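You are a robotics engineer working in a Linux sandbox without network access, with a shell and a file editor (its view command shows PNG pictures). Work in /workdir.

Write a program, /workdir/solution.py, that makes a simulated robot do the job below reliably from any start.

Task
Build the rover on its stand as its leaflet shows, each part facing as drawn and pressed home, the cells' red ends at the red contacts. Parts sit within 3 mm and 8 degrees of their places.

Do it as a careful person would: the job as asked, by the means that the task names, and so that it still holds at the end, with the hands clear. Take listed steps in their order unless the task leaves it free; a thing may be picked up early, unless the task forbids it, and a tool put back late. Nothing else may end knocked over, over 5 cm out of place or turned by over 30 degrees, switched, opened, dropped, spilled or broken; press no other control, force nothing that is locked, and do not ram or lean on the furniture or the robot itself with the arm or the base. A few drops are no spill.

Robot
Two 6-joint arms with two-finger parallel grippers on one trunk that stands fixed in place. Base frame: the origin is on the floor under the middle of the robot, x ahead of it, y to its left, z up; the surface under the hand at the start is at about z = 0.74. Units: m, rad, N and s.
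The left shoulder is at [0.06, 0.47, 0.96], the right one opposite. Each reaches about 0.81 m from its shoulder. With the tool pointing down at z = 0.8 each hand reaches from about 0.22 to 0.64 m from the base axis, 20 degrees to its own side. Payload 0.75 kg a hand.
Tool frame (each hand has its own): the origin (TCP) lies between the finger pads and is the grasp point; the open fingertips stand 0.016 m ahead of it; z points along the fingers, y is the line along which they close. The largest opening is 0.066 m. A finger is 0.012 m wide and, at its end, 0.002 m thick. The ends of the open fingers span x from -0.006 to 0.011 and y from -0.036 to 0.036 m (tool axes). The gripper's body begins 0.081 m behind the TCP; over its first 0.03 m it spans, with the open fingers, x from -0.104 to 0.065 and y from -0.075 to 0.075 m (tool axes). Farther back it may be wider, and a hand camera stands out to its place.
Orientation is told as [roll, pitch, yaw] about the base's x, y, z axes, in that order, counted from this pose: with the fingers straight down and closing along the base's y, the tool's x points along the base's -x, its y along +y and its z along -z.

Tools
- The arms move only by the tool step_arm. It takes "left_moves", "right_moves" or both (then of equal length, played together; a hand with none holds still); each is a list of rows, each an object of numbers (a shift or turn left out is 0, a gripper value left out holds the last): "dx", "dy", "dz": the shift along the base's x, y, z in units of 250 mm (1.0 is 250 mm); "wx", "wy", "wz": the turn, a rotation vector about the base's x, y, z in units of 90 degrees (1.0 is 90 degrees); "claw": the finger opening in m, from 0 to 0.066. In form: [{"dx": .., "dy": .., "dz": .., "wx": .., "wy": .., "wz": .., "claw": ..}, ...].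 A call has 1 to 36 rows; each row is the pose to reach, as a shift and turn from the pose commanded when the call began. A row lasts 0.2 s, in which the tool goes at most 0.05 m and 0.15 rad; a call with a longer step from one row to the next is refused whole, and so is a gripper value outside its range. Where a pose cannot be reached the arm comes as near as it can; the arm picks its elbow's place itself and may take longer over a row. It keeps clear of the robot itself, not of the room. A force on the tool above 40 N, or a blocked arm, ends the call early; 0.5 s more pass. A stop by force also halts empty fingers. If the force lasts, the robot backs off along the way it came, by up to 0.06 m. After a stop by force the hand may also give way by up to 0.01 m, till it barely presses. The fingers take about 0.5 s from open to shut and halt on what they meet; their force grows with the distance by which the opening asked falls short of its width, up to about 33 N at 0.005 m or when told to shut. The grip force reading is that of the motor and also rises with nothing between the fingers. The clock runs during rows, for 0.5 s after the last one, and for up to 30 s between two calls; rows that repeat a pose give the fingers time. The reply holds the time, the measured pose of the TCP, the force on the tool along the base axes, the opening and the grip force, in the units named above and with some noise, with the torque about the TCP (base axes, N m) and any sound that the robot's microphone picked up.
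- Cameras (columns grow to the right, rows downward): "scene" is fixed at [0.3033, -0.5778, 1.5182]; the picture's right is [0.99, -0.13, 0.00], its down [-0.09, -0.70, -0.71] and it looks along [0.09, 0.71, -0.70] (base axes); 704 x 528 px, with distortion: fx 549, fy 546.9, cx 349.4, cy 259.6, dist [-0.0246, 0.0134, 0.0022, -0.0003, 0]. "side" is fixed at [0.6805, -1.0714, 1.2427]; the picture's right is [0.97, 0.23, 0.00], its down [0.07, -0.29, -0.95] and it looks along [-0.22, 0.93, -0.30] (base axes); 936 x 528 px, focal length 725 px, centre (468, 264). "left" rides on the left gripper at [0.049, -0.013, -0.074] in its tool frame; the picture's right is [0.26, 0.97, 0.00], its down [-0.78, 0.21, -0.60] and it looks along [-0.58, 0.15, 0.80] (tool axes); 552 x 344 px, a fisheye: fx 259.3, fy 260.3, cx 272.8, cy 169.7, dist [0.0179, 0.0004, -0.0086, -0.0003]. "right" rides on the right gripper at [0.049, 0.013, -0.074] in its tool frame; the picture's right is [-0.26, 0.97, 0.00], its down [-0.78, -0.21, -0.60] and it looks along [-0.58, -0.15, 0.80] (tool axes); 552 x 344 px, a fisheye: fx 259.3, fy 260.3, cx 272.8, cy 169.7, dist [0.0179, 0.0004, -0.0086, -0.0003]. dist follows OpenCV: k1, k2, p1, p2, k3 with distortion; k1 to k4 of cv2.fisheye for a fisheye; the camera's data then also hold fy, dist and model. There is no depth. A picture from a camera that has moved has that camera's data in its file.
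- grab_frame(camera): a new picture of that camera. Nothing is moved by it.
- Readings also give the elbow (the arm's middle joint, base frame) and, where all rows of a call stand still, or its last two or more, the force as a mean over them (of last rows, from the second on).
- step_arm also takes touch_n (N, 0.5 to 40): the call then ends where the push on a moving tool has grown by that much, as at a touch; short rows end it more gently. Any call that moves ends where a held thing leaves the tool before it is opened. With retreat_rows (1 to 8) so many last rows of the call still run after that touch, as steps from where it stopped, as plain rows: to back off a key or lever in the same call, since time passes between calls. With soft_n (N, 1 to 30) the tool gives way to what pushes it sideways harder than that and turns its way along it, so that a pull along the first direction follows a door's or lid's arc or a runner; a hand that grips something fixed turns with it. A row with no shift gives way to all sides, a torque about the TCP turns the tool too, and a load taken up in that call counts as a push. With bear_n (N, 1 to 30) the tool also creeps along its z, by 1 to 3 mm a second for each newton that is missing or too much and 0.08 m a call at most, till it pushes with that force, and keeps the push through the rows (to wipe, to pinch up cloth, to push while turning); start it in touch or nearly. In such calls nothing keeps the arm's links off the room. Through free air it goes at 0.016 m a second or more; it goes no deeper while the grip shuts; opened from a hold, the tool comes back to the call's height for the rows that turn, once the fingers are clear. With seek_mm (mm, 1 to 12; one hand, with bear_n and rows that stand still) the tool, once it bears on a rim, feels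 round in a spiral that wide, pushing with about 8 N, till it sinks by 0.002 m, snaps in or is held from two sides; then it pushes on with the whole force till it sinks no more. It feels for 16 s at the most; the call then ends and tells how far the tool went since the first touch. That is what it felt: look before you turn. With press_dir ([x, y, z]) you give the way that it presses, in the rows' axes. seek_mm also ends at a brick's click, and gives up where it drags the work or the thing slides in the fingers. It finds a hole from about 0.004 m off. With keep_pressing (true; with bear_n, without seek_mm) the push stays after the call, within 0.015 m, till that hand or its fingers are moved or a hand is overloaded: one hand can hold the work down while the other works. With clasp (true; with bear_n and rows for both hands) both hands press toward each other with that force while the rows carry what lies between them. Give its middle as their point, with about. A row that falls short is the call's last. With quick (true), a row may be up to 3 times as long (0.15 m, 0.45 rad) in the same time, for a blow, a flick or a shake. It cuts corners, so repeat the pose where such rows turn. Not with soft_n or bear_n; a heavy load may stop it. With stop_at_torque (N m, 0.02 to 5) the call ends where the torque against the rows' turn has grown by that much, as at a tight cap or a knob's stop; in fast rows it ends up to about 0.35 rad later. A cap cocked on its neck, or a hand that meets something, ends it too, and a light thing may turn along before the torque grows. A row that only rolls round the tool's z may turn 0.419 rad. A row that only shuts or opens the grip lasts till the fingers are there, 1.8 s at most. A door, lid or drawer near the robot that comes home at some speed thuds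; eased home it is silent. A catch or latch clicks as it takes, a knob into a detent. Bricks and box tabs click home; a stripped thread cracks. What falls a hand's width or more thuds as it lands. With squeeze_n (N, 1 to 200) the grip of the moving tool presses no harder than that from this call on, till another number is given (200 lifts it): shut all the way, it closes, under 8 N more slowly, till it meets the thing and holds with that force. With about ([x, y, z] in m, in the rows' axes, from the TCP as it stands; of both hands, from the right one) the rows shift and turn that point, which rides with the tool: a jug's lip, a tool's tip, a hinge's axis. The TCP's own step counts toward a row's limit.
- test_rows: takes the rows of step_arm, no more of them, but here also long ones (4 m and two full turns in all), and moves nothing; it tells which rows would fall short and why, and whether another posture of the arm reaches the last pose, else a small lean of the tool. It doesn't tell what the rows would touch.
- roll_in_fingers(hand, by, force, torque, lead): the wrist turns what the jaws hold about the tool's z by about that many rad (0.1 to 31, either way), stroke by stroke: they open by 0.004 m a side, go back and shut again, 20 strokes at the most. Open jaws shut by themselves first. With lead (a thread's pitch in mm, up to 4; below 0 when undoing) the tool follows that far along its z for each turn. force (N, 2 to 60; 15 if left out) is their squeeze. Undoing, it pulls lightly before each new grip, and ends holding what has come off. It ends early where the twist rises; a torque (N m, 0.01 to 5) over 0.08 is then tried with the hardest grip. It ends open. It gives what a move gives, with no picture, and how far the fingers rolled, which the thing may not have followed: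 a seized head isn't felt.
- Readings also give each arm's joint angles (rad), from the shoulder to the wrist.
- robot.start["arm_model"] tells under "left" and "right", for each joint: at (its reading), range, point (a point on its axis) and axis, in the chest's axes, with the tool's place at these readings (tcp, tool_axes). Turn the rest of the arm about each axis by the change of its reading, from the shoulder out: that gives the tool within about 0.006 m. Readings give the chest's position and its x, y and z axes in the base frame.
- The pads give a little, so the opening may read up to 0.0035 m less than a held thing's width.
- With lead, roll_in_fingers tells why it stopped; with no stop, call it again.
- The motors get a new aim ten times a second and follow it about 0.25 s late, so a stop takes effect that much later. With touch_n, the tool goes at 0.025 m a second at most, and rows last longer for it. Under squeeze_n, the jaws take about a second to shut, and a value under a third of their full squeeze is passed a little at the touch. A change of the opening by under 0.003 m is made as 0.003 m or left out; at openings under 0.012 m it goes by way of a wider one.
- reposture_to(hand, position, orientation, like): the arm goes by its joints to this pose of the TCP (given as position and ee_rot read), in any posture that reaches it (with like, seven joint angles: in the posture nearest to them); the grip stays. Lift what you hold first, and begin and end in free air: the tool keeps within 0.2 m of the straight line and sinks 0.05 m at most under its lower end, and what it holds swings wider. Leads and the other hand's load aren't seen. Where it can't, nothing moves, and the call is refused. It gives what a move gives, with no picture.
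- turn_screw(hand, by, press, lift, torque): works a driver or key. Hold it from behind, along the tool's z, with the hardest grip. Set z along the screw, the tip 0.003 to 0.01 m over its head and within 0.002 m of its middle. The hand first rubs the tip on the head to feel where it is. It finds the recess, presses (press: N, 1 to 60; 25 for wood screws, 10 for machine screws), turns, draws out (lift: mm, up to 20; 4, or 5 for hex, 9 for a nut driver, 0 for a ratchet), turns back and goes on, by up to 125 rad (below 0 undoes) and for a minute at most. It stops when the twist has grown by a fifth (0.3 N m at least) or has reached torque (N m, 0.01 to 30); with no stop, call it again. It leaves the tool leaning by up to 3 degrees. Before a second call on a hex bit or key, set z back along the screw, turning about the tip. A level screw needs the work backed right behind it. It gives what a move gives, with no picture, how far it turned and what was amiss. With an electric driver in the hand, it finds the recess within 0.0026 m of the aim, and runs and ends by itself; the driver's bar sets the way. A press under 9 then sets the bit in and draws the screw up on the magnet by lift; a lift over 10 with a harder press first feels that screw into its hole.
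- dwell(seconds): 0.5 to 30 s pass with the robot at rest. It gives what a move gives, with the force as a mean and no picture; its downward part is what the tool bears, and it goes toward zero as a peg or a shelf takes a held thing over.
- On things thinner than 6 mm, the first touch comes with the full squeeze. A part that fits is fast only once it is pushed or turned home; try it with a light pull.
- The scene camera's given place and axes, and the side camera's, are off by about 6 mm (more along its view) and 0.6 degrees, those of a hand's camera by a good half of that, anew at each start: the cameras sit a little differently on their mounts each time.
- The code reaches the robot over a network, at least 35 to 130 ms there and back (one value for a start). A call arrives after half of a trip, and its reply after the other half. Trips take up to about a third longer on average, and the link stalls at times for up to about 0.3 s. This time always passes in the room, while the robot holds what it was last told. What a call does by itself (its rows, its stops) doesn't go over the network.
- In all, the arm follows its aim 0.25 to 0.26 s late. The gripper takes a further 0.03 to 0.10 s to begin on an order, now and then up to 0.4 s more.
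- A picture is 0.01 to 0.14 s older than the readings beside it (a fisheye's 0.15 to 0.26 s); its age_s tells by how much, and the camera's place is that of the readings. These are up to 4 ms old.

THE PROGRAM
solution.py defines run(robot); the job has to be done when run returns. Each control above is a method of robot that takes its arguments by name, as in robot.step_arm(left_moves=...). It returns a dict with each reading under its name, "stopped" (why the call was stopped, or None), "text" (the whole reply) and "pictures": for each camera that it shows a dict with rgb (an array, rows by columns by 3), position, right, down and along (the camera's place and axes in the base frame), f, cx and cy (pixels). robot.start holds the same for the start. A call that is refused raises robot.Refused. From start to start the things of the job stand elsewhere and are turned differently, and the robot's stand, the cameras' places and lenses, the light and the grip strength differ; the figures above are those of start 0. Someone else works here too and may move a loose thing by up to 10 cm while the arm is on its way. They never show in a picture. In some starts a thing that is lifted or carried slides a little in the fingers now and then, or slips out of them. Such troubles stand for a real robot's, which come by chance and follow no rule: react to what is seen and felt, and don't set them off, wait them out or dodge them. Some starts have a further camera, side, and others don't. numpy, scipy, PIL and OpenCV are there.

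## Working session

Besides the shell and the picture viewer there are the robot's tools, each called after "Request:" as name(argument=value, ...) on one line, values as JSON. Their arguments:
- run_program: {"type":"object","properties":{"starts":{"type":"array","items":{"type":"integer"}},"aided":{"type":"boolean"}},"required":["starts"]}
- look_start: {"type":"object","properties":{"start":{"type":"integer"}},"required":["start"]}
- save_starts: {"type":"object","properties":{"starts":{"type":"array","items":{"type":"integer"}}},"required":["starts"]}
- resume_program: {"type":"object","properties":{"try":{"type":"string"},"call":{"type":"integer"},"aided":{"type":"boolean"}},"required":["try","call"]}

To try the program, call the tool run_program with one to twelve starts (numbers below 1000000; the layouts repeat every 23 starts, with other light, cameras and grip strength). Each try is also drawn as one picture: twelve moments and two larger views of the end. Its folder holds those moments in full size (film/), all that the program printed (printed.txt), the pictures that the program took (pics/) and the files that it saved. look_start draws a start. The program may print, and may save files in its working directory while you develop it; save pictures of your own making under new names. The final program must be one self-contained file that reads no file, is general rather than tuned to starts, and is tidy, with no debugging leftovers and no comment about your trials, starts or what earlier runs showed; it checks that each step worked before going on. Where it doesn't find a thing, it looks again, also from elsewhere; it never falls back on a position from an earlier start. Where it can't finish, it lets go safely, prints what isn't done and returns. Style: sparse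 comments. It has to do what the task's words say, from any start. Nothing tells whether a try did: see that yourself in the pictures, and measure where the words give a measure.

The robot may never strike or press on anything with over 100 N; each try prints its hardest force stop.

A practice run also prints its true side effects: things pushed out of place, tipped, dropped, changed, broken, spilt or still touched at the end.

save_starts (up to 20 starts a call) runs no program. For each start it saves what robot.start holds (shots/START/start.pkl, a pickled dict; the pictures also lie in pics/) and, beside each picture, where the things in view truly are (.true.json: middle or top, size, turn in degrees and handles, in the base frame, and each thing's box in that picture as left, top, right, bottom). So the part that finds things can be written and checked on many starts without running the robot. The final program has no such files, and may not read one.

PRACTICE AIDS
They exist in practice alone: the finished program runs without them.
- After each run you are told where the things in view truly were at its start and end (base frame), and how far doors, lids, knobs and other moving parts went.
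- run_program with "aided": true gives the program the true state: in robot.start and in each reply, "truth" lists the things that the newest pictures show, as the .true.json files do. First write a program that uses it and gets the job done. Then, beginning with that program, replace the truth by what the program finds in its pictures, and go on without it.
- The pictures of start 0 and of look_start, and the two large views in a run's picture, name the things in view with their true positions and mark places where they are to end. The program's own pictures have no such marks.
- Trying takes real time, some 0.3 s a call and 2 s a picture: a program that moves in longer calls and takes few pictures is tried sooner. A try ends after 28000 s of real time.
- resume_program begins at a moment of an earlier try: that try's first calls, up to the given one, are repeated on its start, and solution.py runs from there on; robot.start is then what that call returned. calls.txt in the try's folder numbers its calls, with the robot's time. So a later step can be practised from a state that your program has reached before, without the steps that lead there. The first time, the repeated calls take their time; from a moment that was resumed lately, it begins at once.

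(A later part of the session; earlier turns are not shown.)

```bash
cd /workdir && cat src/g_parts.py
```

```text
# ---------------------------------------------------------------- parts

class Kind:
    """A kind of part: its shape, telling colours, the side it lies safely on, where to pinch it and its symmetry."""

    def __init__(self, solids, keys, underside, pinches, turns=1, axis=EZ, flips=False):
        self.shape, self.keys, self.axis, self.round = Shape(solids, 0.7), keys, axis, turns > 4
        self.pinches = pinches
        shape = self.shape
        self.symmetries = np.array([pose(shape.middle, rot(axis * 2 * np.pi * k / turns) @ flip) @ pose(-shape.middle)
                                    for flip in [np.eye(3), rot(EZ * np.pi)][:1 + flips] for k in range(turns)])
        self.tip = self.symmetries[:, :3, 3].mean(0)
        self.skin = shape.points[np.argsort(shape.lot)[:70]]
        self.corners = shape.vertices[ConvexHull(shape.vertices).vertices]
        mass = shape.halves.prod(1)
        self.centre = mass @ shape.centres / mass.sum()
        planes = hull(self.corners)[0]
        heights = -(planes[:, :3] @ self.centre + planes[:, 3])
        self.downs = np.array([n for n, h in zip(planes[:, :3], heights) if (planes[:, :3] @ n * h - heights).max() < 1e-3])
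        self.rests = []
        for down in self.downs:
            if all((self.symmetries[:, :3, :3] @ down @ R[2]).min() > -0.98 for R in self.rests):
                self.rests.append(swing(down, -EZ))
        self.lying = self.laid(swing(self.downs[np.argmax(self.downs @ underside)], -EZ), np.zeros(3))

    def grasps(self):
        return Grasps(self)

    def lowest(self, Ts):
        return (Ts[..., 2, :3] @ self.corners.T).min(-1) + Ts[..., 2, 3]

    def laid(self, R, spot, floor=0.0):
        """Poses with the given rotations, their middle over a spot and their lowest point on a floor."""
        Ts = poses(spot - R @ self.shape.middle, R)
        Ts[..., 2, 3] += floor - self.lowest(Ts)
        return Ts

    def unrest(self, Ts):
        """How far poses are from lying flat on the mat, from 0 to 1."""
        tilt = np.arccos(np.clip((-Ts[:, 2, :3] @ self.downs.T).max(1), -1, 1))
        return 1 - np.exp(-(tilt / (10 * DEG)) ** 2 - (self.lowest(Ts) / 5) ** 2)

    def gap(self, A, B):
        """Shift of the middle and turn from pose A to pose B, symmetry aside."""
        traces = np.einsum("ij,kij->k", A[:3, :3].T @ B[:3, :3], self.symmetries[:, :3, :3])
        turn = np.arccos(np.clip((traces.max() - 1) / 2, -1, 1))
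        if self.round:
            cosine = (A[:3, :3] @ self.axis) @ (B[:3, :3] @ self.axis)
            turn = np.arccos(min(1, abs(cosine) if len(self.symmetries) > 24 else max(cosine, -1)))
        return np.linalg.norm(apply(A, self.shape.middle) - apply(B, self.shape.middle)), turn

    def distinct(self, Ts, count, shift, turn):
        kept = []
        for T in Ts:
            if len(kept) < count and all((np.array(self.gap(K, T)) > (shift, turn * DEG)).any() for K in kept):
                kept.append(T)
        return np.array(kept)

    def scorer(self, pictures, spot, reach):
        clues = [Clues(picture, spot, self.shape.radius + reach) for picture in pictures]
        support = supporter(self.shape, clues, 1.0 if self.keys else 2.0)
        return lambda Ts, spread: (support(Ts, spread) - 0.12 * self.unrest(Ts)
                                   - 0.05 * np.maximum(-self.lowest(Ts) - 2 - spread / 2, 0))

    def guesses(self, score, spot, doubt, known=()):
        """Likely poses of a loose part whose middle is about doubt mm from a spot; the best comes first."""
        R = (about(2, np.arange(36) * 10 * DEG)[:, None] @ np.array(self.rests)).reshape(-1, 3, 3)
        R = np.concatenate([np.resize(R, (1300, 3, 3)), Rotation.random(900, random_state=RANDOM).as_matrix()])
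        Ts = self.laid(R, spot + RANDOM.normal(size=(len(R), 3)) * doubt * 0.6)
        lift = np.maximum(spot[2] - Ts[:, 2, :3] @ self.shape.middle - Ts[:, 2, 3], 0)
        Ts[:, 2, 3] += lift * (RANDOM.random(len(Ts)) < 0.4)
        size = max(2.5, self.shape.radius / 6)
        Ts = self.distinct(Ts[np.argsort(-score(Ts, max(size, doubt / 2)))[:200]], 14, 2.5 * size, 28)
        Ts = np.concatenate([Ts, np.reshape(known, (-1, 4, 4))])
        turn = min(14, 400 / self.shape.radius)
        Ts = anneal(score, Ts, self.shape.middle, size * np.array([1, 0.8, 0.6, 0.5]), turn * np.array([1, 0.8, 0.6, 0.5]))[0]
        return anneal(score, self.distinct(Ts, 6, size, 15), self.shape.middle, size * np.array([0.5, 0.4, 0.3, 0.2, 0.15]),
                      turn * np.array([0.5, 0.4, 0.3, 0.2, 0.15]), 36)


PAD = np.array([1.8, 0, 11.0])


class Grasps:
    """Tool poses in a part's frame that pinch it, with their widths and costs."""

    def __init__(self, kind):
        Ts, widths, costs, family = map(np.concatenate, zip(*itertools.starmap(self.pinching, kind.pinches)))
        centres, radii = hand_at(Ts, widths + 6)
        free = clearance([(kind.shape, pose())], centres, radii, 3) > 0
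        self.Ts, self.widths, self.costs = Ts[free], widths[free], costs[free]
        self.family = np.unique(family[free], axis=0, return_inverse=True)[1].ravel()
        self.laying = lying_cost(kind, self.Ts, self.widths)

    @staticmethod
    def pinching(axis, centre, half, cost):
        """Grasps across a block: from all round, at several spots and depths."""
        closing, half = np.eye(3)["xyz".index(axis)], np.array(half, float)
        u, v = np.eye(3)[closing == 0]
        spots = [np.linspace(-1, 1, n) * (h - 3) if n > 1 else [0] for h in (half @ u, half @ v) for n in [min(int(h / 5.5) * 2 + 1, 5)]]
        angle, flip, a, b, back = np.array(list(itertools.product(range(0, 360, 15), (-1, 1), *spots, (0, 1.2, 2.4, 3.6)))).T
        y, z = np.outer(flip, closing), np.outer(np.cos(angle * DEG), u) + np.outer(np.sin(angle * DEG), v)
        R = np.stack([np.cross(y, z), y, z], -1)
        pads = np.outer(a, u) + np.outer(b, v) - back[:, None] * z
        patch = np.array([(i, 0, k) for i in range(-4, 5, 2) for k in range(-4, 5, 2)]) @ R.transpose(0, 2, 1) + pads[:, None]
        overlap = np.clip((half - np.abs(patch)) / 2 + 0.5, 0, 1)[..., closing == 0].prod(2).mean(1)
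        overlap /= overlap.max()
        family = np.c_[angle // 30, flip, (pads + centre + back[:, None] * z) // 14, np.abs(y)]
        found = poses(pads + centre - R @ PAD, R), np.full(len(R), 2 * half @ closing), cost + 0.12 * back + 1.5 * (1 - overlap), family
        return [x[overlap > 0.4] for x in found]

    def best(self, costs, count):
        """Indices of the cheapest grasps that differ from each other."""
        order = np.argsort(costs)[:np.isfinite(costs).sum()]
        return order[np.sort(np.unique(self.family[order], return_index=True)[1])][:count]


def tightness(room):
    return np.where(room > 0.2, 1.5 * np.exp(-np.abs(room)), np.inf)


def lying_cost(kind, Ts, widths):
    """What it costs to set a part down on the mat, or take it from there, with each grasp."""
    centres, radii = hand_at(Ts, widths + 6)
    up = (kind.lying @ kind.symmetries)[:, 2]
    up = np.unique(up.round(3), axis=0)
    return np.min([tightness((centres @ row[:3] + row[3] - radii).min(1)) + 2 * (1 + Ts[:, :3, 2] @ row[:3]) for row in up], 0)


# A pinch is a closing axis, the middle and half sizes of the block between the fingers, and a cost.
KINDS = {
    "cell": Kind(cell(), ("lime",), -EZ, [("x", (0, 0, 9), (9, 11, 4), 0)], 24, EY),
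    "wheel": Kind(wheel(), ("yellow",), EY, [("x", (0, 0, 0), (27.7, 8, 4), 0), ("y", (0, 0, 21), (5.4, 10, 5), 0.5)], 24, EY, True),
    "computer": Kind(computer(), ("green",), -EZ, [
        ("y", (35.5, 0, 9.1), (8.4, 15.2, 7.5), 0.3), ("x", (35.5, 0, 9.1), (8.4, 10, 7.5), 0.6),
        ("y", (-27, 0, 5.6), (4.6, 14.7, 4), 0.5), ("x", (-27, 0, 5.6), (4.6, 10, 4), 0.5),
        ("y", (6, 0, 3.9), (5, 12.2, 2.3), 1), ("x", (6, 0, 3.9), (12.2, 5, 2.3), 1),
        ("z", (0, 22, 0.8), (25, 5, 0.8), 2.5), ("z", (0, -22, 0.8), (25, 5, 0.8), 2.5)]),
    "bumper": Kind(bumper(), ("red",), EX, [("x", (0, 0, 14), (6, 40, 6), 0), ("z", (0, 33, 14), (6, 13, 6), 0.3),
                                            ("z", (0, -33, 14), (6, 13, 6), 0.3)], 2),
    "motor board": Kind(motor_board(), ("red", "blue"), -EX, [
        ("y", (0, 0, 8.3), (12, 20, 0.8), 0.5), ("y", (-7, 0, 13.5), (4.3, 19.3, 5.2), 0.3),
        ("x", (-7, 0, 14), (4.3, 5, 4.7), 0.5), ("x", (0, 0, 8.3), (12, 14, 0.8), 0.7),
        ("z", (7, 0, 8.7), (4, 5, 1.2), 2), ("y", (0, 0, 3.7), (2.2, 12.5, 3.7), 0.7)]),
    "range sensor": Kind(range_sensor(), ("teal",), -EX, [
        ("y", (0, 0, 21.5), (1.2, 22.5, 10.5), 0), ("x", (-6.2, 13, 21.8), (7.4, 5.4, 5.4), 0.3),
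        ("x", (-6.2, -13, 21.8), (7.4, 5.4, 5.4), 0.3), ("y", (0, 0, 5.4), (1.2, 5, 5.4), 1)]),
    "fuse": Kind(fuse(), ("pink",), EX, [("y", (0, 0, 13.5), (2.5, 9.5, 6.5), 0), ("x", (0, 0, 13.5), (2.5, 5, 6.5), 0)], 2),
    "heat sink": Kind(heat_sink(), ("copper",), -EZ, [("y", (0, 0, 8), (10, 10, 8), 0), ("z", (0, 0, 8), (10, 10, 8), 1)], 4),
    "lamp": Kind(lamp(), ("orange",), -EZ, [("y", (0, 0, 14), (4, 7, 6), 0), ("y", (0, 0, 4), (3, 3.5, 4), 1.5)], 24),
    "scanner": Kind(scanner(), ("white",), -EZ, [("y", (0, 0, 23), (4, 21, 11), 0), ("y", (0, 0, 6), (4, 6, 5.4), 1.5)], 24),
    "mast": Kind(mast(), (), -EX, [("y", (0, 0, 43), (5.4, 6.6, 28), 0), ("x", (0, 0, 43), (8, 5.4, 28), 0),
                                   ("y", (-2, 0, 88), (10.9, 17, 13), 0.1), ("x", (-2, 0, 98), (11, 10, 4), 0.8)]),
}


class Part:
    """T is where it lies, None while that isn't known; grip is its pose in its holder's tool frame."""

    def __init__(self, name):
        self.name, self.kind = name, KINDS[name]
        self.shape, self.skin = self.kind.shape, self.kind.skin
        self.T = self.holder = self.grip = self.width = self.seat = None
        self.dismissed, self.likeness, self.pressed = [], 0.0, 0

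    @property
    def middle(self):
        return apply(self.T, self.shape.middle)


class Seat:
    """A part's place on the chassis: how high above it the part meets the rim and is surely in, and where to press it."""

    def __init__(self, name, at, depth, inside, tops, push=-EZ):
        self.name, self.T, self.depth, self.inside, self.tops, self.push = name, pose(at), depth, inside, tops, push


SEATS = [Seat("cell", (x, 0, 56.5), 16, 10, [(0, 0, 18)]) for x in (24.0, -9.8)]
SEATS += [Seat("fuse", (63.8, -28.8, 56.2), 7, 4.2, [(0, 0, 20)])]
SEATS += [Seat("lamp", (-58.55, y, 55.4), 8, 4.8, [(0, 0, 24)]) for y in (-30.75, 30.75)]
SEATS += [Seat("computer", (7.1, 0, 81.5), 6, 2.8, [(6, 0, 2.4), (-12, 0, 1.6)]),
          Seat("heat sink", (13.1, 0, 83.9), 4, 1.8, [(0, 0, 16)]),
          Seat("motor board", (-19.9, 0, 83.6), 7.5, 4.3, [(1, 0, 9.1), (-4.5, 5, 18.7), (-4.5, -5, 18.7)]),
          Seat("scanner", (86.6, 0, 65.5), 12, 8, [(-2, 0, 36)]),
          Seat("bumper", (-104.25, 0, 55.05), 8, 4.8, [(0, 0, 20)]),
          Seat("range sensor", (-81.4, 0, 58.4), 11, 7, [(0, 0, 32)]),
          Seat("mast", (-55.55, 0, 56.45), 12, 8, [(0, 0, 102)])]
SEATS += [Seat("wheel", (x, side * 56.7, 40.7), 12, 7, [(0, side * 9, 7)], -side * EY) for side in (-1, 1) for x in (59.0, -44.5)]
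RACKED = {"cell": [pose((x, 159.8, 4)) for x in (-75.7, -115.7)], "wheel": [pose((92.2, 171 + 46 * k, 31.7)) for k in range(4)]}
```

```bash
cd /workdir && cat src/e_arm.py
```

```text
# ---------------------------------------------------------------- arms

# Per joint: rad per N m of weight and of push, and the lag that friction causes without a load.
SAG = np.array([0, 2.6, 2.4, 10, 7, 15]) / 1000
GIVE = np.array([12, 3.4, 2.7, 11, 7, 20]) / 1000
PLAY = np.array([1.2, 3.5, 3, 2.3, 3.3, 2.5]) / 1000
BIG = np.array([False, True, True, False, False, False])
PEDESTAL = np.array([170.0, 830.0])


def gravity_torque(chain, q):
    upper, fore, _, R, elbow, wrist = chain.links(q)
    J, tcp, torque = chain.jacobian(q), wrist + R[:, 2] * HAND_LENGTH, np.zeros(6)
    for mass, at, joints in ((0.8, chain.shoulder + upper @ (20, 0, 206), 2), (0.75, elbow + fore[:, 2] * 190, 3),
                             (0.12, wrist + R[:, 2] * 45, 5), (0.6, tcp + R @ (-24, 0, -90), 6)):
        weight = -9.81e-3 * mass * EZ
        torque[:joints] += (np.r_[weight, np.cross(at - tcp, weight)] @ J)[:joints]
    return torque


class Calibration:
    """Where the fingers truly are at given joint readings, learnt from pictures of the chassis."""

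    LOCAL = np.array([0.04, 0.06, 0.06, 0.15, 0.15, 0.2]) * DEG
    SPAN = np.array([0.25, 0.25, 0.3, 0.5, 0.5, 0.7])
    PROBES = RANDOM.uniform((-0.4, 0.6, 0.45, -1.3, 0.5, -3), (1.2, 1.2, 1.3, 1.3, 1.9, 3), (50, 6))

    def __init__(self, chain):
        self.chain, self.offsets, self.drift, self.sightings = chain, np.zeros(6), np.zeros((16, 3)), []

    def features(self, q):
        """The nudges that each source of error, at its usual size, gives the tool."""
        q = q + self.offsets
        upper, fore, _, R, _, wrist = self.chain.links(q)
        J, torque, nothing = self.chain.jacobian(q), gravity_torque(self.chain, q), np.zeros((3, 2))
        reach = wrist + R[:, 2] * HAND_LENGTH - self.chain.shoulder
        return np.hstack([
            J * np.array([1, 1.5, 2, 3, 3, 3]) * DEG,
            np.r_[np.diag([12.0, 12, 3]), np.zeros((3, 3))],
            np.array([np.r_[np.cross(e, reach), e] for e in (EX, EY)]).T * 0.3 * DEG,
            np.r_[np.c_[upper[:, 2], fore[:, 2]], nothing] * 2,
            np.r_[R, np.zeros((3, 3))] * 2,
            np.r_[nothing, R[:, :2]] * 0.5 * DEG,
            (J * torque)[:, 1:] * np.array([0.2, 0.5, 2, 2, 5]) * DEG,
            (J * np.tanh(torque / (1, 1, 1, 0.05, 0.05, 0.01)))[:, 3:] * 0.5 * DEG]), J * self.LOCAL

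    def kinship(self, a, b):
        return np.exp(-0.5 * (((a[:, None] - b) / self.SPAN) ** 2).sum(2)).repeat(6, 0).repeat(6, 1)

    def add(self, q, T, info):
        self.sightings = self.sightings[:12] + self.sightings[12:][-70:] + [(q, T, info)]
        self.qs = np.array([q for q, _, _ in self.sightings])
        for again in (True, False):
            F, local = (np.vstack(x) for x in zip(*map(self.features, self.qs)))
            covariance = F @ F.T + local @ local.T * self.kinship(self.qs, self.qs)
            errors = []
            for k, (q, T, info) in enumerate(self.sightings):
                rows = slice(6 * k, 6 * k + 6)
                covariance[rows, rows] += (np.linalg.inv(info + belief(50, 20)) + np.linalg.inv(belief(0.2, 0.08))
                                           + 0.3 * local[rows] @ local[rows].T)
                errors.append(between(self.chain.forward(q + self.offsets), T) + self.chain.jacobian(q + self.offsets) @ self.offsets)
            self.F, self.local, self.inverse = F, local, np.linalg.inv(covariance)
            self.weights = self.inverse @ np.concatenate(errors)
            if again:
                self.offsets = (F.T @ self.weights)[:6] * np.array([1, 1.5, 2, 3, 3, 3]) * DEG
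        Ts = np.array([self.predict(q)[0] for q in self.PROBES])
        wrists = (self.chain.forward(self.PROBES + self.offsets) - Ts)[:, :3] @ (0, 0, -HAND_LENGTH, 1)
        self.drift = np.linalg.lstsq(Ts.reshape(-1, 16), wrists, rcond=None)[0]

    def rough(self, Ts):
        """The chain's joint angles for many tool poses, and the distance from shoulder to wrist."""
        return self.chain.solve(poses(Ts[..., :3, 3] + Ts.reshape(*Ts.shape[:-2], 16) @ self.drift, Ts[..., :3, :3]))

    def predict(self, q):
        """The tool's pose and its covariance."""
        T, (F, local) = self.chain.forward(q + self.offsets), self.features(q)
        covariance = F @ F.T + 1.3 * local @ local.T
        if not self.sightings:
            return T, covariance
        shared = F @ self.F.T + local @ self.local.T * self.kinship(q[None], self.qs)
        step = shared @ self.weights - self.chain.jacobian(q + self.offsets) @ self.offsets
        return nudged(T, step), covariance - shared @ self.inverse @ shared.T


class Trouble(Exception):
    """A step didn't work."""


class Link:
    """The robot and its latest readings."""

    def __init__(self, robot):
        self.robot, self.reply, self.snaps = robot, robot.start, 0

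    def listen(self, reply):
        self.snaps += any(line.startswith("heard") and "snap" in line for line in reply.get("text", "").splitlines())
        return reply

    def step(self, **arguments):
        self.reply = self.listen(self.robot.step_arm(**arguments))
        return self.reply

    def picture(self, camera):
        return Picture(self.listen(self.robot.grab_frame(camera=camera))["pictures"][camera])


class Arm:
    """q is the joint readings, aim the joint angles last commanded, tool the fingers' true pose."""

    def __init__(self, link, name):
        self.link, self.name, self.side = link, name, -1 if name == "left" else 1
        start = link.reply
        shoulder = np.array(start["chest position"]) + np.array(start["arm_model"][name]["point"][1]) @ np.array(start["chest axes"])
        self.motors = Chain(self.side, shoulder * 1000)
        self.mount = nominal_mount(self.side)
        self.aim, self.idle, self.drag = self.q - self.sag(self.q), self.force, self.torques
        self.grey, self.load, self.shunned = None, None, []
        self.home = self.motors.solve(pose((300, -480 * self.side, 1010), TOOL_DOWN))[0]
        self.set_origin(pose())

    def set_origin(self, T):
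        self.chain = Chain(self.side, apply(inv(T), self.motors.shoulder), -rotvec(T)[2])
        self.calibration = Calibration(self.chain)

    def reading(self, name):
        return np.array(self.link.reply[f"{self.name}_{name}"])

    @property
    def q(self):
        R = Rotation.from_euler("xyz", self.reading("ee_rot")).as_matrix() @ TOOL_DOWN
        return self.motors.solve(pose(self.reading("position") * 1000, R))[0]

    @property
    def gap(self):
        return float(self.reading("finger_gap")) * 1000

    @property
    def force(self):
        return self.reading("ft_force")

    @property
    def torques(self):
        """What the motors give beyond the arm's weight."""
        J = self.motors.jacobian(self.q)
        return -(self.force @ J[:3] / 1000 + self.reading("torque") @ J[3:])

    @property
    def tool(self):
        return self.calibration.predict(self.q)[0]

    @property
    def lag(self):
        return self.aim + self.sag(self.q) - self.q

    def sag(self, q):
        return SAG * gravity_torque(self.motors, q)

    def play(self, q):
        return PLAY + 0.58 * BIG * np.abs(self.sag(q))

    def tare(self):
        """Takes the present readings for friction alone."""
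        self.idle, self.drag = self.force, self.torques

    def push(self, way):
        return (self.idle - self.force) @ way

    def joints(self, T):
        q = self.calibration.rough(T)[0] - self.calibration.offsets
        for _ in range(3):
            J = self.chain.jacobian(q + self.calibration.offsets)
            q = q + np.clip(np.linalg.solve(J, between(self.calibration.predict(q)[0], T)), -0.1, 0.1)
        return q

    def jacobian(self, point):
        return lever(self.tool[:3, :3] @ point) @ self.chain.jacobian(self.q + self.calibration.offsets)

    def pedestal_room(self, q):
        """Room between the hand and the robot's own stand, as the robot reckons it."""
        Ts, (centres, radii, _) = self.motors.forward(q), hand_spheres(self.side)
        outside = centres[radii > 20] @ np.swapaxes(Ts[..., :3:2, :3], -1, -2) + Ts[..., None, :3:2, 3] - PEDESTAL
        return (length(outside.clip(0)) - radii[radii > 20]).min(-1)

    def strain(self, Ts):
        """Rough joint readings for many tool poses, and how awkward each is; inf where out of reach."""
        true, reach = self.calibration.rough(Ts)
        q = true - self.calibration.offsets
        room = np.minimum(q - JOINT_RANGE[:, 0], JOINT_RANGE[:, 1] - q)
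        room[..., 2] = np.minimum(room[..., 2], np.minimum(q[..., 2], true[..., 2]) - 0.46)
        room[..., 3] -= 0.5
        room[..., 4] = np.minimum(room[..., 4], q[..., 4] - 0.2)
        cost = (np.maximum(1 - room / (0.2, 0.1, 0.4, 0.6, 0.3, 0.3), 0) ** 2).sum(-1)
        ok = (room.min(-1) > 0.04) & (reach > 280)
        ok[ok] = self.pedestal_room(q[ok]) > 18
        return q, np.where(ok, cost, np.inf)

    def limb(self, q):
        """Spheres along the forearm."""
        *_, elbow, wrist = self.chain.links(q + self.calibration.offsets)
        return elbow[..., None, :] + (wrist - elbow)[..., None, :] * np.linspace(0, 0.8, 5)[:, None], np.full(5, 50.0)

    # ------------------------------------------------------------ free moves

    def send(self, aims, claw=None):
        """Commands joint angles row by row; False if that was cut short."""
        while len(aims):
            count = 20 if len(aims) > 22 else len(aims)
            start, rows = self.motors.forward(self.aim), []
            for aim in self.motors.forward(aims[:count]):
                step = between(start, aim) / (250, 250, 250, np.pi / 2, np.pi / 2, np.pi / 2)
                rows.append(dict(zip(("dx", "dy", "dz", "wx", "wy", "wz"), step.tolist())))
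                if claw is not None:
                    rows[-1]["claw"] = float(np.clip(claw, 0, 66)) / 1000
            reply = self.link.step(**{f"{self.name}_moves": rows})
            if reply["stopped"] or "out of reach" in reply["text"]:
                self.aim = self.q
                return False
            self.aim, aims = aims[count - 1], aims[count:]
        return True

    def grip(self, claw):
        self.send([self.aim] * 3, claw)

    def spaced(self, path, pace):
        """Joint angles for the rows along a path, eased at both ends."""
        fine = np.vstack([np.linspace(a, b, int(np.abs(b - a).max() / 0.02) + 2) for a, b in zip(path, path[1:])])
        Ts = self.motors.forward(fine)
        turn = np.linalg.norm(np.diff(Ts[:, :3, :3], axis=0), axis=(1, 2)) / np.sqrt(2)
        shift = np.linalg.norm(np.diff(Ts[:, :3, 3], axis=0), axis=1)
        way = np.r_[0, np.cumsum(np.max([shift / 45, turn / 0.14, np.abs(np.diff(fine, axis=0)).max(1) / 0.2], 0) / pace + 1e-9)]
        n = int(np.ceil(way[-1] + (1 if way[-1] > 1 else 0)))
        strides = np.r_[0.5, np.ones(n - 2), 0.5] if n > 1 else np.ones(1)
        marks = np.cumsum(strides) / strides.sum() * way[-1]
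        return np.stack([np.interp(marks, way, column) for column in fine.T], 1)

    def follow(self, path, pace=1.0, claw=None):
        """Runs through joint waypoints, allowing for sag and friction; False if that was cut short."""
        begin = anchor = self.q
        aims, sense = [self.aim], np.clip(self.lag / self.play(begin), -1, 1)
        for q in self.spaced([begin, *path], pace):
            moved = np.abs(q - anchor) > 0.001
            sense, anchor = np.where(moved, np.sign(q - anchor), sense), np.where(moved, q, anchor)
            aim = q - self.sag(q) + sense * self.play(q)
            pieces = int(max(np.array(apart(*self.motors.forward([aims[-1], aim]))) / (47, 0.143))) + 1
            aims += list(np.linspace(aims[-1], aim, pieces + 1)[1:])
        if not self.send(aims[1:] + aims[-1:], claw):
            return False
        # A lag that friction can't explain means that the command isn't where it was thought to be.
        play, lag = self.play(self.q), self.lag
        likely = lag - 0.3 * (lag - sense * play) * (sense * (self.q - begin) > 0.05)
        self.aim = self.aim + np.clip(likely, -play - 0.006, play + 0.006) - lag
        self.tare()
        return True

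    def glide(self, T, pace=0.5, claw=None):
        """Goes to a tool pose in a straight line."""
        now = self.tool
        step = between(now, T)
        count = int(np.linalg.norm(step[:3]) / 20) + 1
        return self.follow([self.joints(nudged(now, step * k / count)) for k in range(1, count + 1)], pace, claw)

    # ------------------------------------------------------------ fine moves

    def turns(self, step, point, free):
        """Changes of the free joints that come nearest to nudging a point of the tool by a step."""
        weights, change = np.array([1, 1, 1, 30, 30, 30.0]), np.zeros(6)
        change[free] = np.linalg.lstsq(weights[:, None] * self.jacobian(point)[:, free], weights * step, rcond=None)[0]
        return change

    def shift(self, step, point):
        """Nudges a point of the tool; the big joints stick when they turn back, so they are spared small turns."""
        change, lag = self.turns(step, point, PLAY > 0), self.lag
        change = self.turns(step, point, ~(BIG & (change * lag < 0) & (np.abs(change) < 0.004)))
        change *= min(1, 0.03 / (np.abs(change).max() + 1e-9))
        sense = np.sign(change) * (np.abs(change) > 0.001)
        self.inch(change + sense * np.maximum(0.7 * self.play(self.q) - sense * lag, 0))

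    def inch(self, *changes):
        if not self.send([self.aim + change for change in changes + changes[-1:]]):
            raise Trouble("the arm was stopped")

    def creep(self, T, point, way, short=0.0):
        """Steers a point of the tool along a way to its place at pose T, or to a touch; gives the distance left.

        Where it would get within the distance short of that place while off its line, it first corrects that."""
        before, stride, waited = np.inf, 0, 0
        for _ in range(40):
            error = between(self.tool @ pose(point), T @ pose(point))
            left = error[:3] @ way
            aside = error[:3] - left * way
            stalled = before - left < 0.35 * stride and stride > 1
            if 1.2 < before - left < np.inf and left > short + 1:
                self.tare()
            dbg_step(self, left, aside, error[3:], way)
            if left < 0.5 or self.push(way) > (3.5 if stalled else 10):
                break
            stride = min(left, np.clip(left - short - 1, 2, 4))
            if left - stride < short < left - 0.3 and length(aside) > 0.7 and waited < 4:
                stride, waited = 0.3, waited + 1
            before = left
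            self.shift(np.r_[(0.8 if left > short - 1.5 else 0.3) * aside + stride * way, 0.6 * error[3:]], point)
        return left

    def bear(self, force, point, way, rub=0.0, aside=0.0):
        """Sets the motors to push along a way, and a little aside; a force of the size rub circles round that push."""
        J, across = self.jacobian(point)[:3] / 1000, swing(EZ, way)[:, :2].T
        change = GIVE * ((force * way + aside) @ J + (force > 0) * BIG * self.drag - self.torques)
        ramp = np.linspace(0, 1, 3 + int(np.abs(change).max() / 0.04))[1:, None]
        angles = np.arange(12 if rub else 0) * 40 * DEG + RANDOM.uniform(0, 7)
        self.inch(*ramp * change, *change + GIVE * (rub * np.c_[np.cos(angles), np.sin(angles)] @ across @ J), change)

    def ease(self, point, way):
        for _ in range(3):
            if self.push(way) < 2.5:
                break
            self.bear(0, point, way)
```

```bash
cd /workdir && cat src/f_bench.py
```

```text
# ---------------------------------------------------------------- the bench

CHASSIS, FIXTURES, BENCH = Shape(chassis()), Shape(fixtures(), 2), Shape(bench(), 20)
LEAFLET, LEAFLET_FOOT, LEAFLET_LEAN = Shape(leaflet(), 5), Shape(leaflet_foot(), 10), pose(R=rot(30.5 * DEG * EY))
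NEXT_STATION, PALM = Shape(next_station(), 100), Shape(palm(), 100)
STATION = [(CHASSIS, pose()), (FIXTURES, pose()), (BENCH, pose())]
looks_of = functools.cache(Looks)


@functools.cache
def finger_shape(gap, colour="blind"):
    return Shape(fingers(gap, colour), 1 if colour == "black" else 10)


def supporter(shape, clues, edge_share=1.0):
    """A function that scores poses of a shape by the mean support of several pictures."""
    def score(Ts, spread):
        total = 0
        for clue in clues:
            faces, edges = clue.scores(looks_of(shape), Ts, spread)
            total = total + faces + edge_share * edges
        return total / len(clues)
    return score


def find_station(picture):
    """How well the chassis shows, the station's pose in the base frame, and the picture posed in the station's."""
    picture = picture.posed(shifted(picture.T, (-450, 0, -740)), [(BENCH, pose())])
    score = supporter(CHASSIS, [Clues(picture, np.zeros(3), 600)])
    Ts = np.array([pose((x, y, 0), rot(EZ * yaw * DEG)) for x in range(-120, 121, 15)
                   for y in range(-300, 301, 15) for yaw in (-15, 0, 15)])
    Ts = Ts[np.argsort(-score(Ts, 16))[:6]]
    Ts, scores = anneal(score, Ts, CHASSIS.middle, np.outer([12, 8, 5, 3, 2], (1, 1, 0.3)), np.outer([6, 4, 2, 1, 1], EZ))
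    T = fit_edges(CHASSIS, Ts[0], [(picture, [])], belief(10, (0.6, 0.6, 3)), (4, 3, 2), gap=2)[0]
    eye, seen = picture.T[:3, 3], apply(T, 57 * EZ)
    seen = eye + (seen - eye) * (eye[2] - 57) / (eye[2] - seen[2])
    return scores[0], pose(seen + (450, 0, 683), rot(EZ * rotvec(T)[2])), picture.posed(inv(T) @ picture.T, STATION)


class Bench:
    """The two arms and what is known of the things around them."""

    def __init__(self, robot, parts):
        self.link = Link(robot)
        self.arms = [Arm(self.link, name) for name in ("left", "right")]
        self.parts, self.scene_camera, self.margin, self.leeway = parts, None, 45, 0.0
        self.easel = [(LEAFLET, pose((170, y, 0)) @ LEAFLET_LEAN) for y in (-200, 200)]
        self.rover, self.jolted, self.walls = pose(), False, [(NEXT_STATION, pose())]

    def other(self, arm):
        return self.arms[1 - self.arms.index(arm)]

    def remoteness(self, spots):
        return np.min([length((spots - arm.chain.shoulder)[..., :2]) for arm in self.arms], 0)

    def bodies(self, *but):
        return [(CHASSIS, self.rover)] + STATION[1:] + self.easel + [
            (part.shape, part.T) for part in self.parts if part.T is not None and not part.holder and part not in but]

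    def obstacles(self, *but):
        return self.bodies(*but) + self.walls

    def hands(self, *but):
        """The hands and what they hold, as bodies."""
        found = []
        for arm in self.arms:
            tool = arm.tool
            if arm not in but:
                found += [(finger_shape(round(arm.gap) or -2), tool), (PALM, tool)]
            if arm.load and arm.load not in but:
                found.append((arm.load.shape, tool @ arm.load.grip))
        return found

    # ------------------------------------------------------------ moving

    def bulk(self, arm, q, gap=None):
        """Spheres that fill an arm's hand, forearm and load at many joint readings."""
        Ts = arm.chain.forward(q + arm.calibration.offsets)
        error = between(arm.chain.forward(q[0] + arm.calibration.offsets), arm.calibration.predict(q[0])[0])
        Ts[:, :3, 3] += error[:3]
        groups = [hand_at(Ts, arm.gap if gap is None else gap, arm.side), arm.limb(q)]
        if arm.load:
            points = apply(arm.load.grip, arm.load.skin)
            groups.append((points @ Ts[:, :3, :3].transpose(0, 2, 1) + Ts[:, None, :3, 3], np.ones(len(points))))
        return np.concatenate([c for c, _ in groups], 1), np.concatenate([r for _, r in groups])

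    def room(self, arm, q, gap=None):
        """Clearance from the bench, the things on it and the other arm."""
        centres, radii = self.bulk(arm, q, gap)
        other = self.other(arm)
        theirs, sizes = self.bulk(other, other.q[None])
        return np.min([clearance(self.obstacles(), centres, radii, self.margin + 5), arm.pedestal_room(q) - 8,
                       sphere_gap(centres, radii, theirs[0], sizes)], 0)

    def route(self, arm, goal, gap=None):
        """Joint waypoints that keep clear of everything, or None."""
        begin = arm.q
        ends = [self.room(arm, q[None], gap)[0] for q in (begin, goal)]
        lifts = [np.array([0, -a, b, 0, 0, 0]) for a, b in ((0, 0), (0.12, 0.04), (0.25, 0.15), (0.45, 0.4))]
        routes = [[begin, begin + a, goal + b, goal] for a in lifts for b in lifts]
        routes.sort(key=lambda r: np.abs(np.diff(r, axis=0)).sum())
        for _ in range(120):
            a, b = (lifts[RANDOM.integers(4)] + RANDOM.normal(size=6) * (0.1, 0.05, 0.15, 0.1, 0.15, 0) for _ in "ab")
            middle = (begin + goal) / 2
            middle[:3] += RANDOM.random() * (arm.home[:3] - middle[:3]) + lifts[RANDOM.integers(4)][:3]
            routes.append([begin, begin + a * RANDOM.random(), middle, goal + b * RANDOM.random(), goal])
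        best, fallback = -self.margin, None
        for route in routes:
            q = np.vstack([np.linspace(a, b, int((np.abs(b - a) * (40, 40, 30, 15, 15, 8)).max()) + 2) for a, b in zip(route, route[1:])])
            inner = np.array(route[1:-1])
            if (inner[:, 4] < min(0.2, begin[4])).any() or (inner[:, 2] < min(0.5, begin[2])).any() or (
                    np.abs(inner - JOINT_RANGE.mean(1)) > np.ptp(JOINT_RANGE, axis=1) / 2).any():
                continue
            tips = arm.chain.forward(q + arm.calibration.offsets)[:, :3, 3]
            way = np.r_[0, np.cumsum(length(np.diff(tips, axis=0)))]
            room = self.room(arm, q, gap)
            short = (room - np.minimum(self.margin, np.minimum(ends[0] + 0.2 * way, ends[1] + 0.2 * (way[-1] - way)) - 2)).min()
            if arm.load:
                overhang = np.maximum(-175 - tips[:, 0], tips[:, 1] - 390)
                short = min(short, -0.03 * (overhang.max() - max(overhang[0], overhang[-1], 0) - 5))
            if short >= 0:
                return route[1:]
            if short > best and room.min() >= min(6, min(ends) - 1):
                best, fallback = short, route[1:]
        return fallback

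    def travel(self, arm, goal, claw=None, pace=1.0):
        route = self.route(arm, goal, claw)
        if route is None:
            raise Trouble("no free way for the arm")
        if not arm.follow(route, pace, claw):
            raise Trouble("the arm was stopped on its way")

    @staticmethod
    def parked(arm):
        return np.abs(arm.q - arm.home)[:3].max() < 0.15

    def park(self, arm):
        if not self.parked(arm):
            self.travel(arm, np.r_[arm.home[:3], 0, arm.home[4], np.clip(arm.q[5], -1.5, 1.5)])

    # ------------------------------------------------------------ seeing

    def viewpoints(self, arm, marks, distance, elevation=60, unlike=(), but=(), avoid=None):
        """Joint readings from which the hand's camera has some spots in view, with their costs, best first."""
        marks, directions = np.atleast_2d(marks).astype(float), sphere_points(260)
        target, directions = marks.mean(0), directions[directions[:, 2] > 0.25]
        bodies = self.bodies(*but) + self.hands(arm, *but)
        hidden = np.mean([cast(bodies, mark, directions)[0] < distance for mark in marks], 0)
        cost = 2 * np.abs(np.arcsin(directions[:, 2]) - elevation * DEG) + 6 * hidden
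        for eye in unlike:
            cost += 4 * (directions @ unit(eye - target)) ** 6
        sight = swing((-0.36, -0.1 * arm.side, 1), EZ)
        R = np.array([swing(EZ, -d) for d in directions])[:, None] @ about(2, np.arange(16) * np.pi / 8) @ sight
        found = []
        for stretch in (1, 1.25, 1.6):
            Ts = poses((target + directions * distance * stretch)[:, None] - R @ arm.mount[:3, 3], R)
            q, strain = arm.strain(Ts)
            total = cost[:, None] + strain + 5 * (stretch - 1) + 0.5 * np.abs(q - arm.q).max(-1)
            found.append(np.c_[total.ravel(), q.reshape(-1, 6)])
        found = np.vstack(found)
        found = found[np.argsort(found[:, 0])[:np.isfinite(found[:, 0]).sum()]]
        for k in range(0, len(found), 200):
            some = found[k:k + 200]
            if avoid:
                some = some[sphere_gap(*self.bulk(arm, some[:, 1:], 66), *avoid) > 45]
            if len(some) > 3:
                some = some[self.room(arm, some[:, 1:], None if arm.load else 66) > 0.7 * self.margin]
            if len(some) > 3:
                return some[:, 1:], some[:, 0]
        return [], [np.inf]

    def go_to_view(self, arm, marks, distance, **wishes):
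        for q in self.viewpoints(arm, marks, distance, **wishes)[0][:12:3]:
            route = self.route(arm, q, None if arm.load else 66)
            if route and arm.follow(route, claw=None if arm.load else 66):
                return
        raise Trouble("no place to look from")

    def posed(self, arm, picture, q, *but):
        if arm.grey is not None:
            picture.grey = arm.grey
        tool = arm.calibration.predict(q)[0]
        picture.hands = self.hands(arm, *but) + [(finger_shape(round(arm.gap) or -2), tool)]
        picture = picture.posed(tool @ arm.mount, self.bodies(*but) + picture.hands)
        arm.grey = picture.grey
        return picture

    def look(self, arm, *but):
        """A picture from a hand; where it shows the chassis, it also teaches the arm where it is."""
        picture, q = self.link.picture(arm.name), arm.q
        picture.sighted = self.sight_chassis(arm, self.posed(arm, picture, q), q)
        return self.posed(arm, picture, q, *but)

    def sight_chassis(self, arm, picture, q):
        tool, covariance = arm.calibration.predict(q)
        if np.linalg.norm(picture.T[:3, 3] - CHASSIS.middle) > 450:
            return False
        M = lever(self.rover[:3, 3] - tool[:3, 3])
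        covariance = M @ covariance @ M.T
        doubt, T = np.sqrt(np.trace(covariance[:3, :3])), self.rover
        others = [body for body in picture.bodies if body[0] is not CHASSIS]
        slide = np.diag([25.0 * self.jolted, 0, 0, 0, 0, 0])
        if doubt > 6 or self.jolted:
            score = supporter(CHASSIS, [Clues(picture.posed(picture.T, [(BENCH, pose())] + picture.hands), CHASSIS.middle, 200)])
        if doubt > 6:
            Ts = np.array([nudged(T, step) for step in RANDOM.multivariate_normal(np.zeros(6), 1.5 * covariance, 600)])
            Ts = Ts[np.argsort(-score(Ts, 16))[:6]]
            T = anneal(score, Ts, CHASSIS.middle, (10, 8, 6, 4, 3, 2, 2, 1), (4, 3, 3, 2, 2, 1.5, 1, 1), 40)[0][0]
        starts = [T]
        if self.jolted:
            Ts = np.array([shifted(T, x * EX) for x in range(-24, 25, 2)])
            starts.append(Ts[score(Ts, 3).argmax()])
        widths = (8, 5, 3, 2) if doubt > 2.5 or self.jolted else (4, 2)
        fits = [fit_edges(CHASSIS, T, [(picture, others)], np.linalg.inv(2 * covariance + 4 * slide), widths, self.rover, 4) for T in starts]
        T, info, (outline,) = max(fits, key=lambda fit: fit[2][0].weights.sum())
        dbg_sight(arm, self, T, outline, doubt)
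        if outline.weights.sum() < 60 or outline.weights.mean() < 0.25:
            return False
        if self.jolted:
            noise = np.linalg.inv(info / 4 + belief(50, 20))
            self.slid(slide[0] @ np.linalg.solve(covariance + noise + slide, between(self.rover, T)))
        arm.calibration.add(q, self.rover @ inv(T) @ tool, M.T @ (info / 4) @ M)
        return True

    def slid(self, distance):
        """Notes that the chassis has slid along its stand."""
        dbg("slid %.1f" % distance)
        self.jolted = False
        if abs(distance) > 0.6:
            self.rover = shifted(self.rover, distance * EX)
            for part in self.parts:
                if part.seat:
                    part.T = shifted(part.T, distance * EX)

    def overview(self):
        picture = self.link.picture("scene")
        picture.hands = self.hands()
        return picture.posed(self.scene_camera, self.bodies() + picture.hands)

    # ------------------------------------------------------------ getting ready

    def set_up(self):
        """Finds the station and the easel and calibrates both arms; gives the pictures taken."""
        found = []
        for turn in (0, 0.6, -0.6):
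            for arm in self.arms:
                arm.follow([arm.home + (turn, 0, 0, 0, 0, 0)], claw=66)
            found.append(find_station(self.link.picture("scene")))
            dbg("station", turn, found[-1][0], found[-1][1][:3, 3])
            if found[-1][0] > 0.45:
                break
        score, origin, scene = max(found, key=lambda station: station[0])
        if score < 0.1:
            raise Trouble("the chassis isn't in sight")
        self.scene_camera = scene.T
        self.walls.append((Shape([box("blind", (PEDESTAL[0] - 300, 0), (300, 620), (600, PEDESTAL[1]))], 100), inv(origin)))
        for arm in self.arms:
            arm.set_origin(origin)
        pictures = [scene]
        for arm in self.arms:
            pictures += self.calibrate(arm)
            self.park(arm)
        self.find_easel(pictures)
        self.margin = 20
        return pictures

    def calibrate(self, arm):
        shots = []
        for x, distance, elevation in ((0, 250, 60), (-40, 220, 45), (30, 220, 60), (-30, 210, 75)):
            self.go_to_view(arm, (x, 0, 95), distance - 35, elevation=elevation, unlike=[p.T[:3, 3] for p, _ in shots])
            shots.append((self.posed(arm, self.link.picture(arm.name), arm.q), arm.q))
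        self.fit_mount(arm, [picture for picture, _ in shots])
        waiting = shots
        for _ in range(2):
            waiting = [(picture, q) for picture, q in waiting if not self.sight_chassis(arm, self.posed(arm, picture, q), q)]
        if len(waiting) > 2:
            raise Trouble(f"the {arm.name} hand can't make out the chassis")
        return [self.posed(arm, picture, q) for picture, q in shots]

    @staticmethod
    def fit_mount(arm, pictures):
        """Finds how the camera sits on the hand from the outline of the fingers."""
        views = [(picture.posed(arm.mount, []), []) for picture in pictures]
        T = fit_edges(finger_shape(66, "black"), pose(), views, belief(3, 0.3), (30, 16, 8, 4, 2), gap=4, rim=True)[0]
        arm.mount = inv(T) @ arm.mount

    def find_easel(self, pictures):
        known = STATION + [(Shape(back_wall(), 500), pose())]
        score = supporter(LEAFLET, [Clues(picture.posed(picture.T, known), np.array([300.0, 0, 130]), 700) for picture in pictures], 2.0)
        Ts = np.array([[pose((x, y, 0), rot(EZ * yaw * DEG)) @ LEAFLET_LEAN for x in range(150, 351, 20) for yaw in range(-18, 19, 6)]
                       for y in range(-250, 251, 25)])
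        Ts = np.array([row[score(row, 30).argmax()] for row in Ts])
        for sizes, count in (((20, 14, 10), 10), ((8, 6, 5, 4, 3), 3)):
            Ts = Ts[np.argsort(-score(Ts, sizes[0]))[:count]]
            Ts = anneal(score, Ts, np.zeros(3), np.outer(sizes, (1, 1, 0)), np.outer(sizes, EZ) / 4)[0]
        self.easel = [(LEAFLET, Ts[0]), (LEAFLET_FOOT, Ts[0] @ inv(LEAFLET_LEAN))]
```

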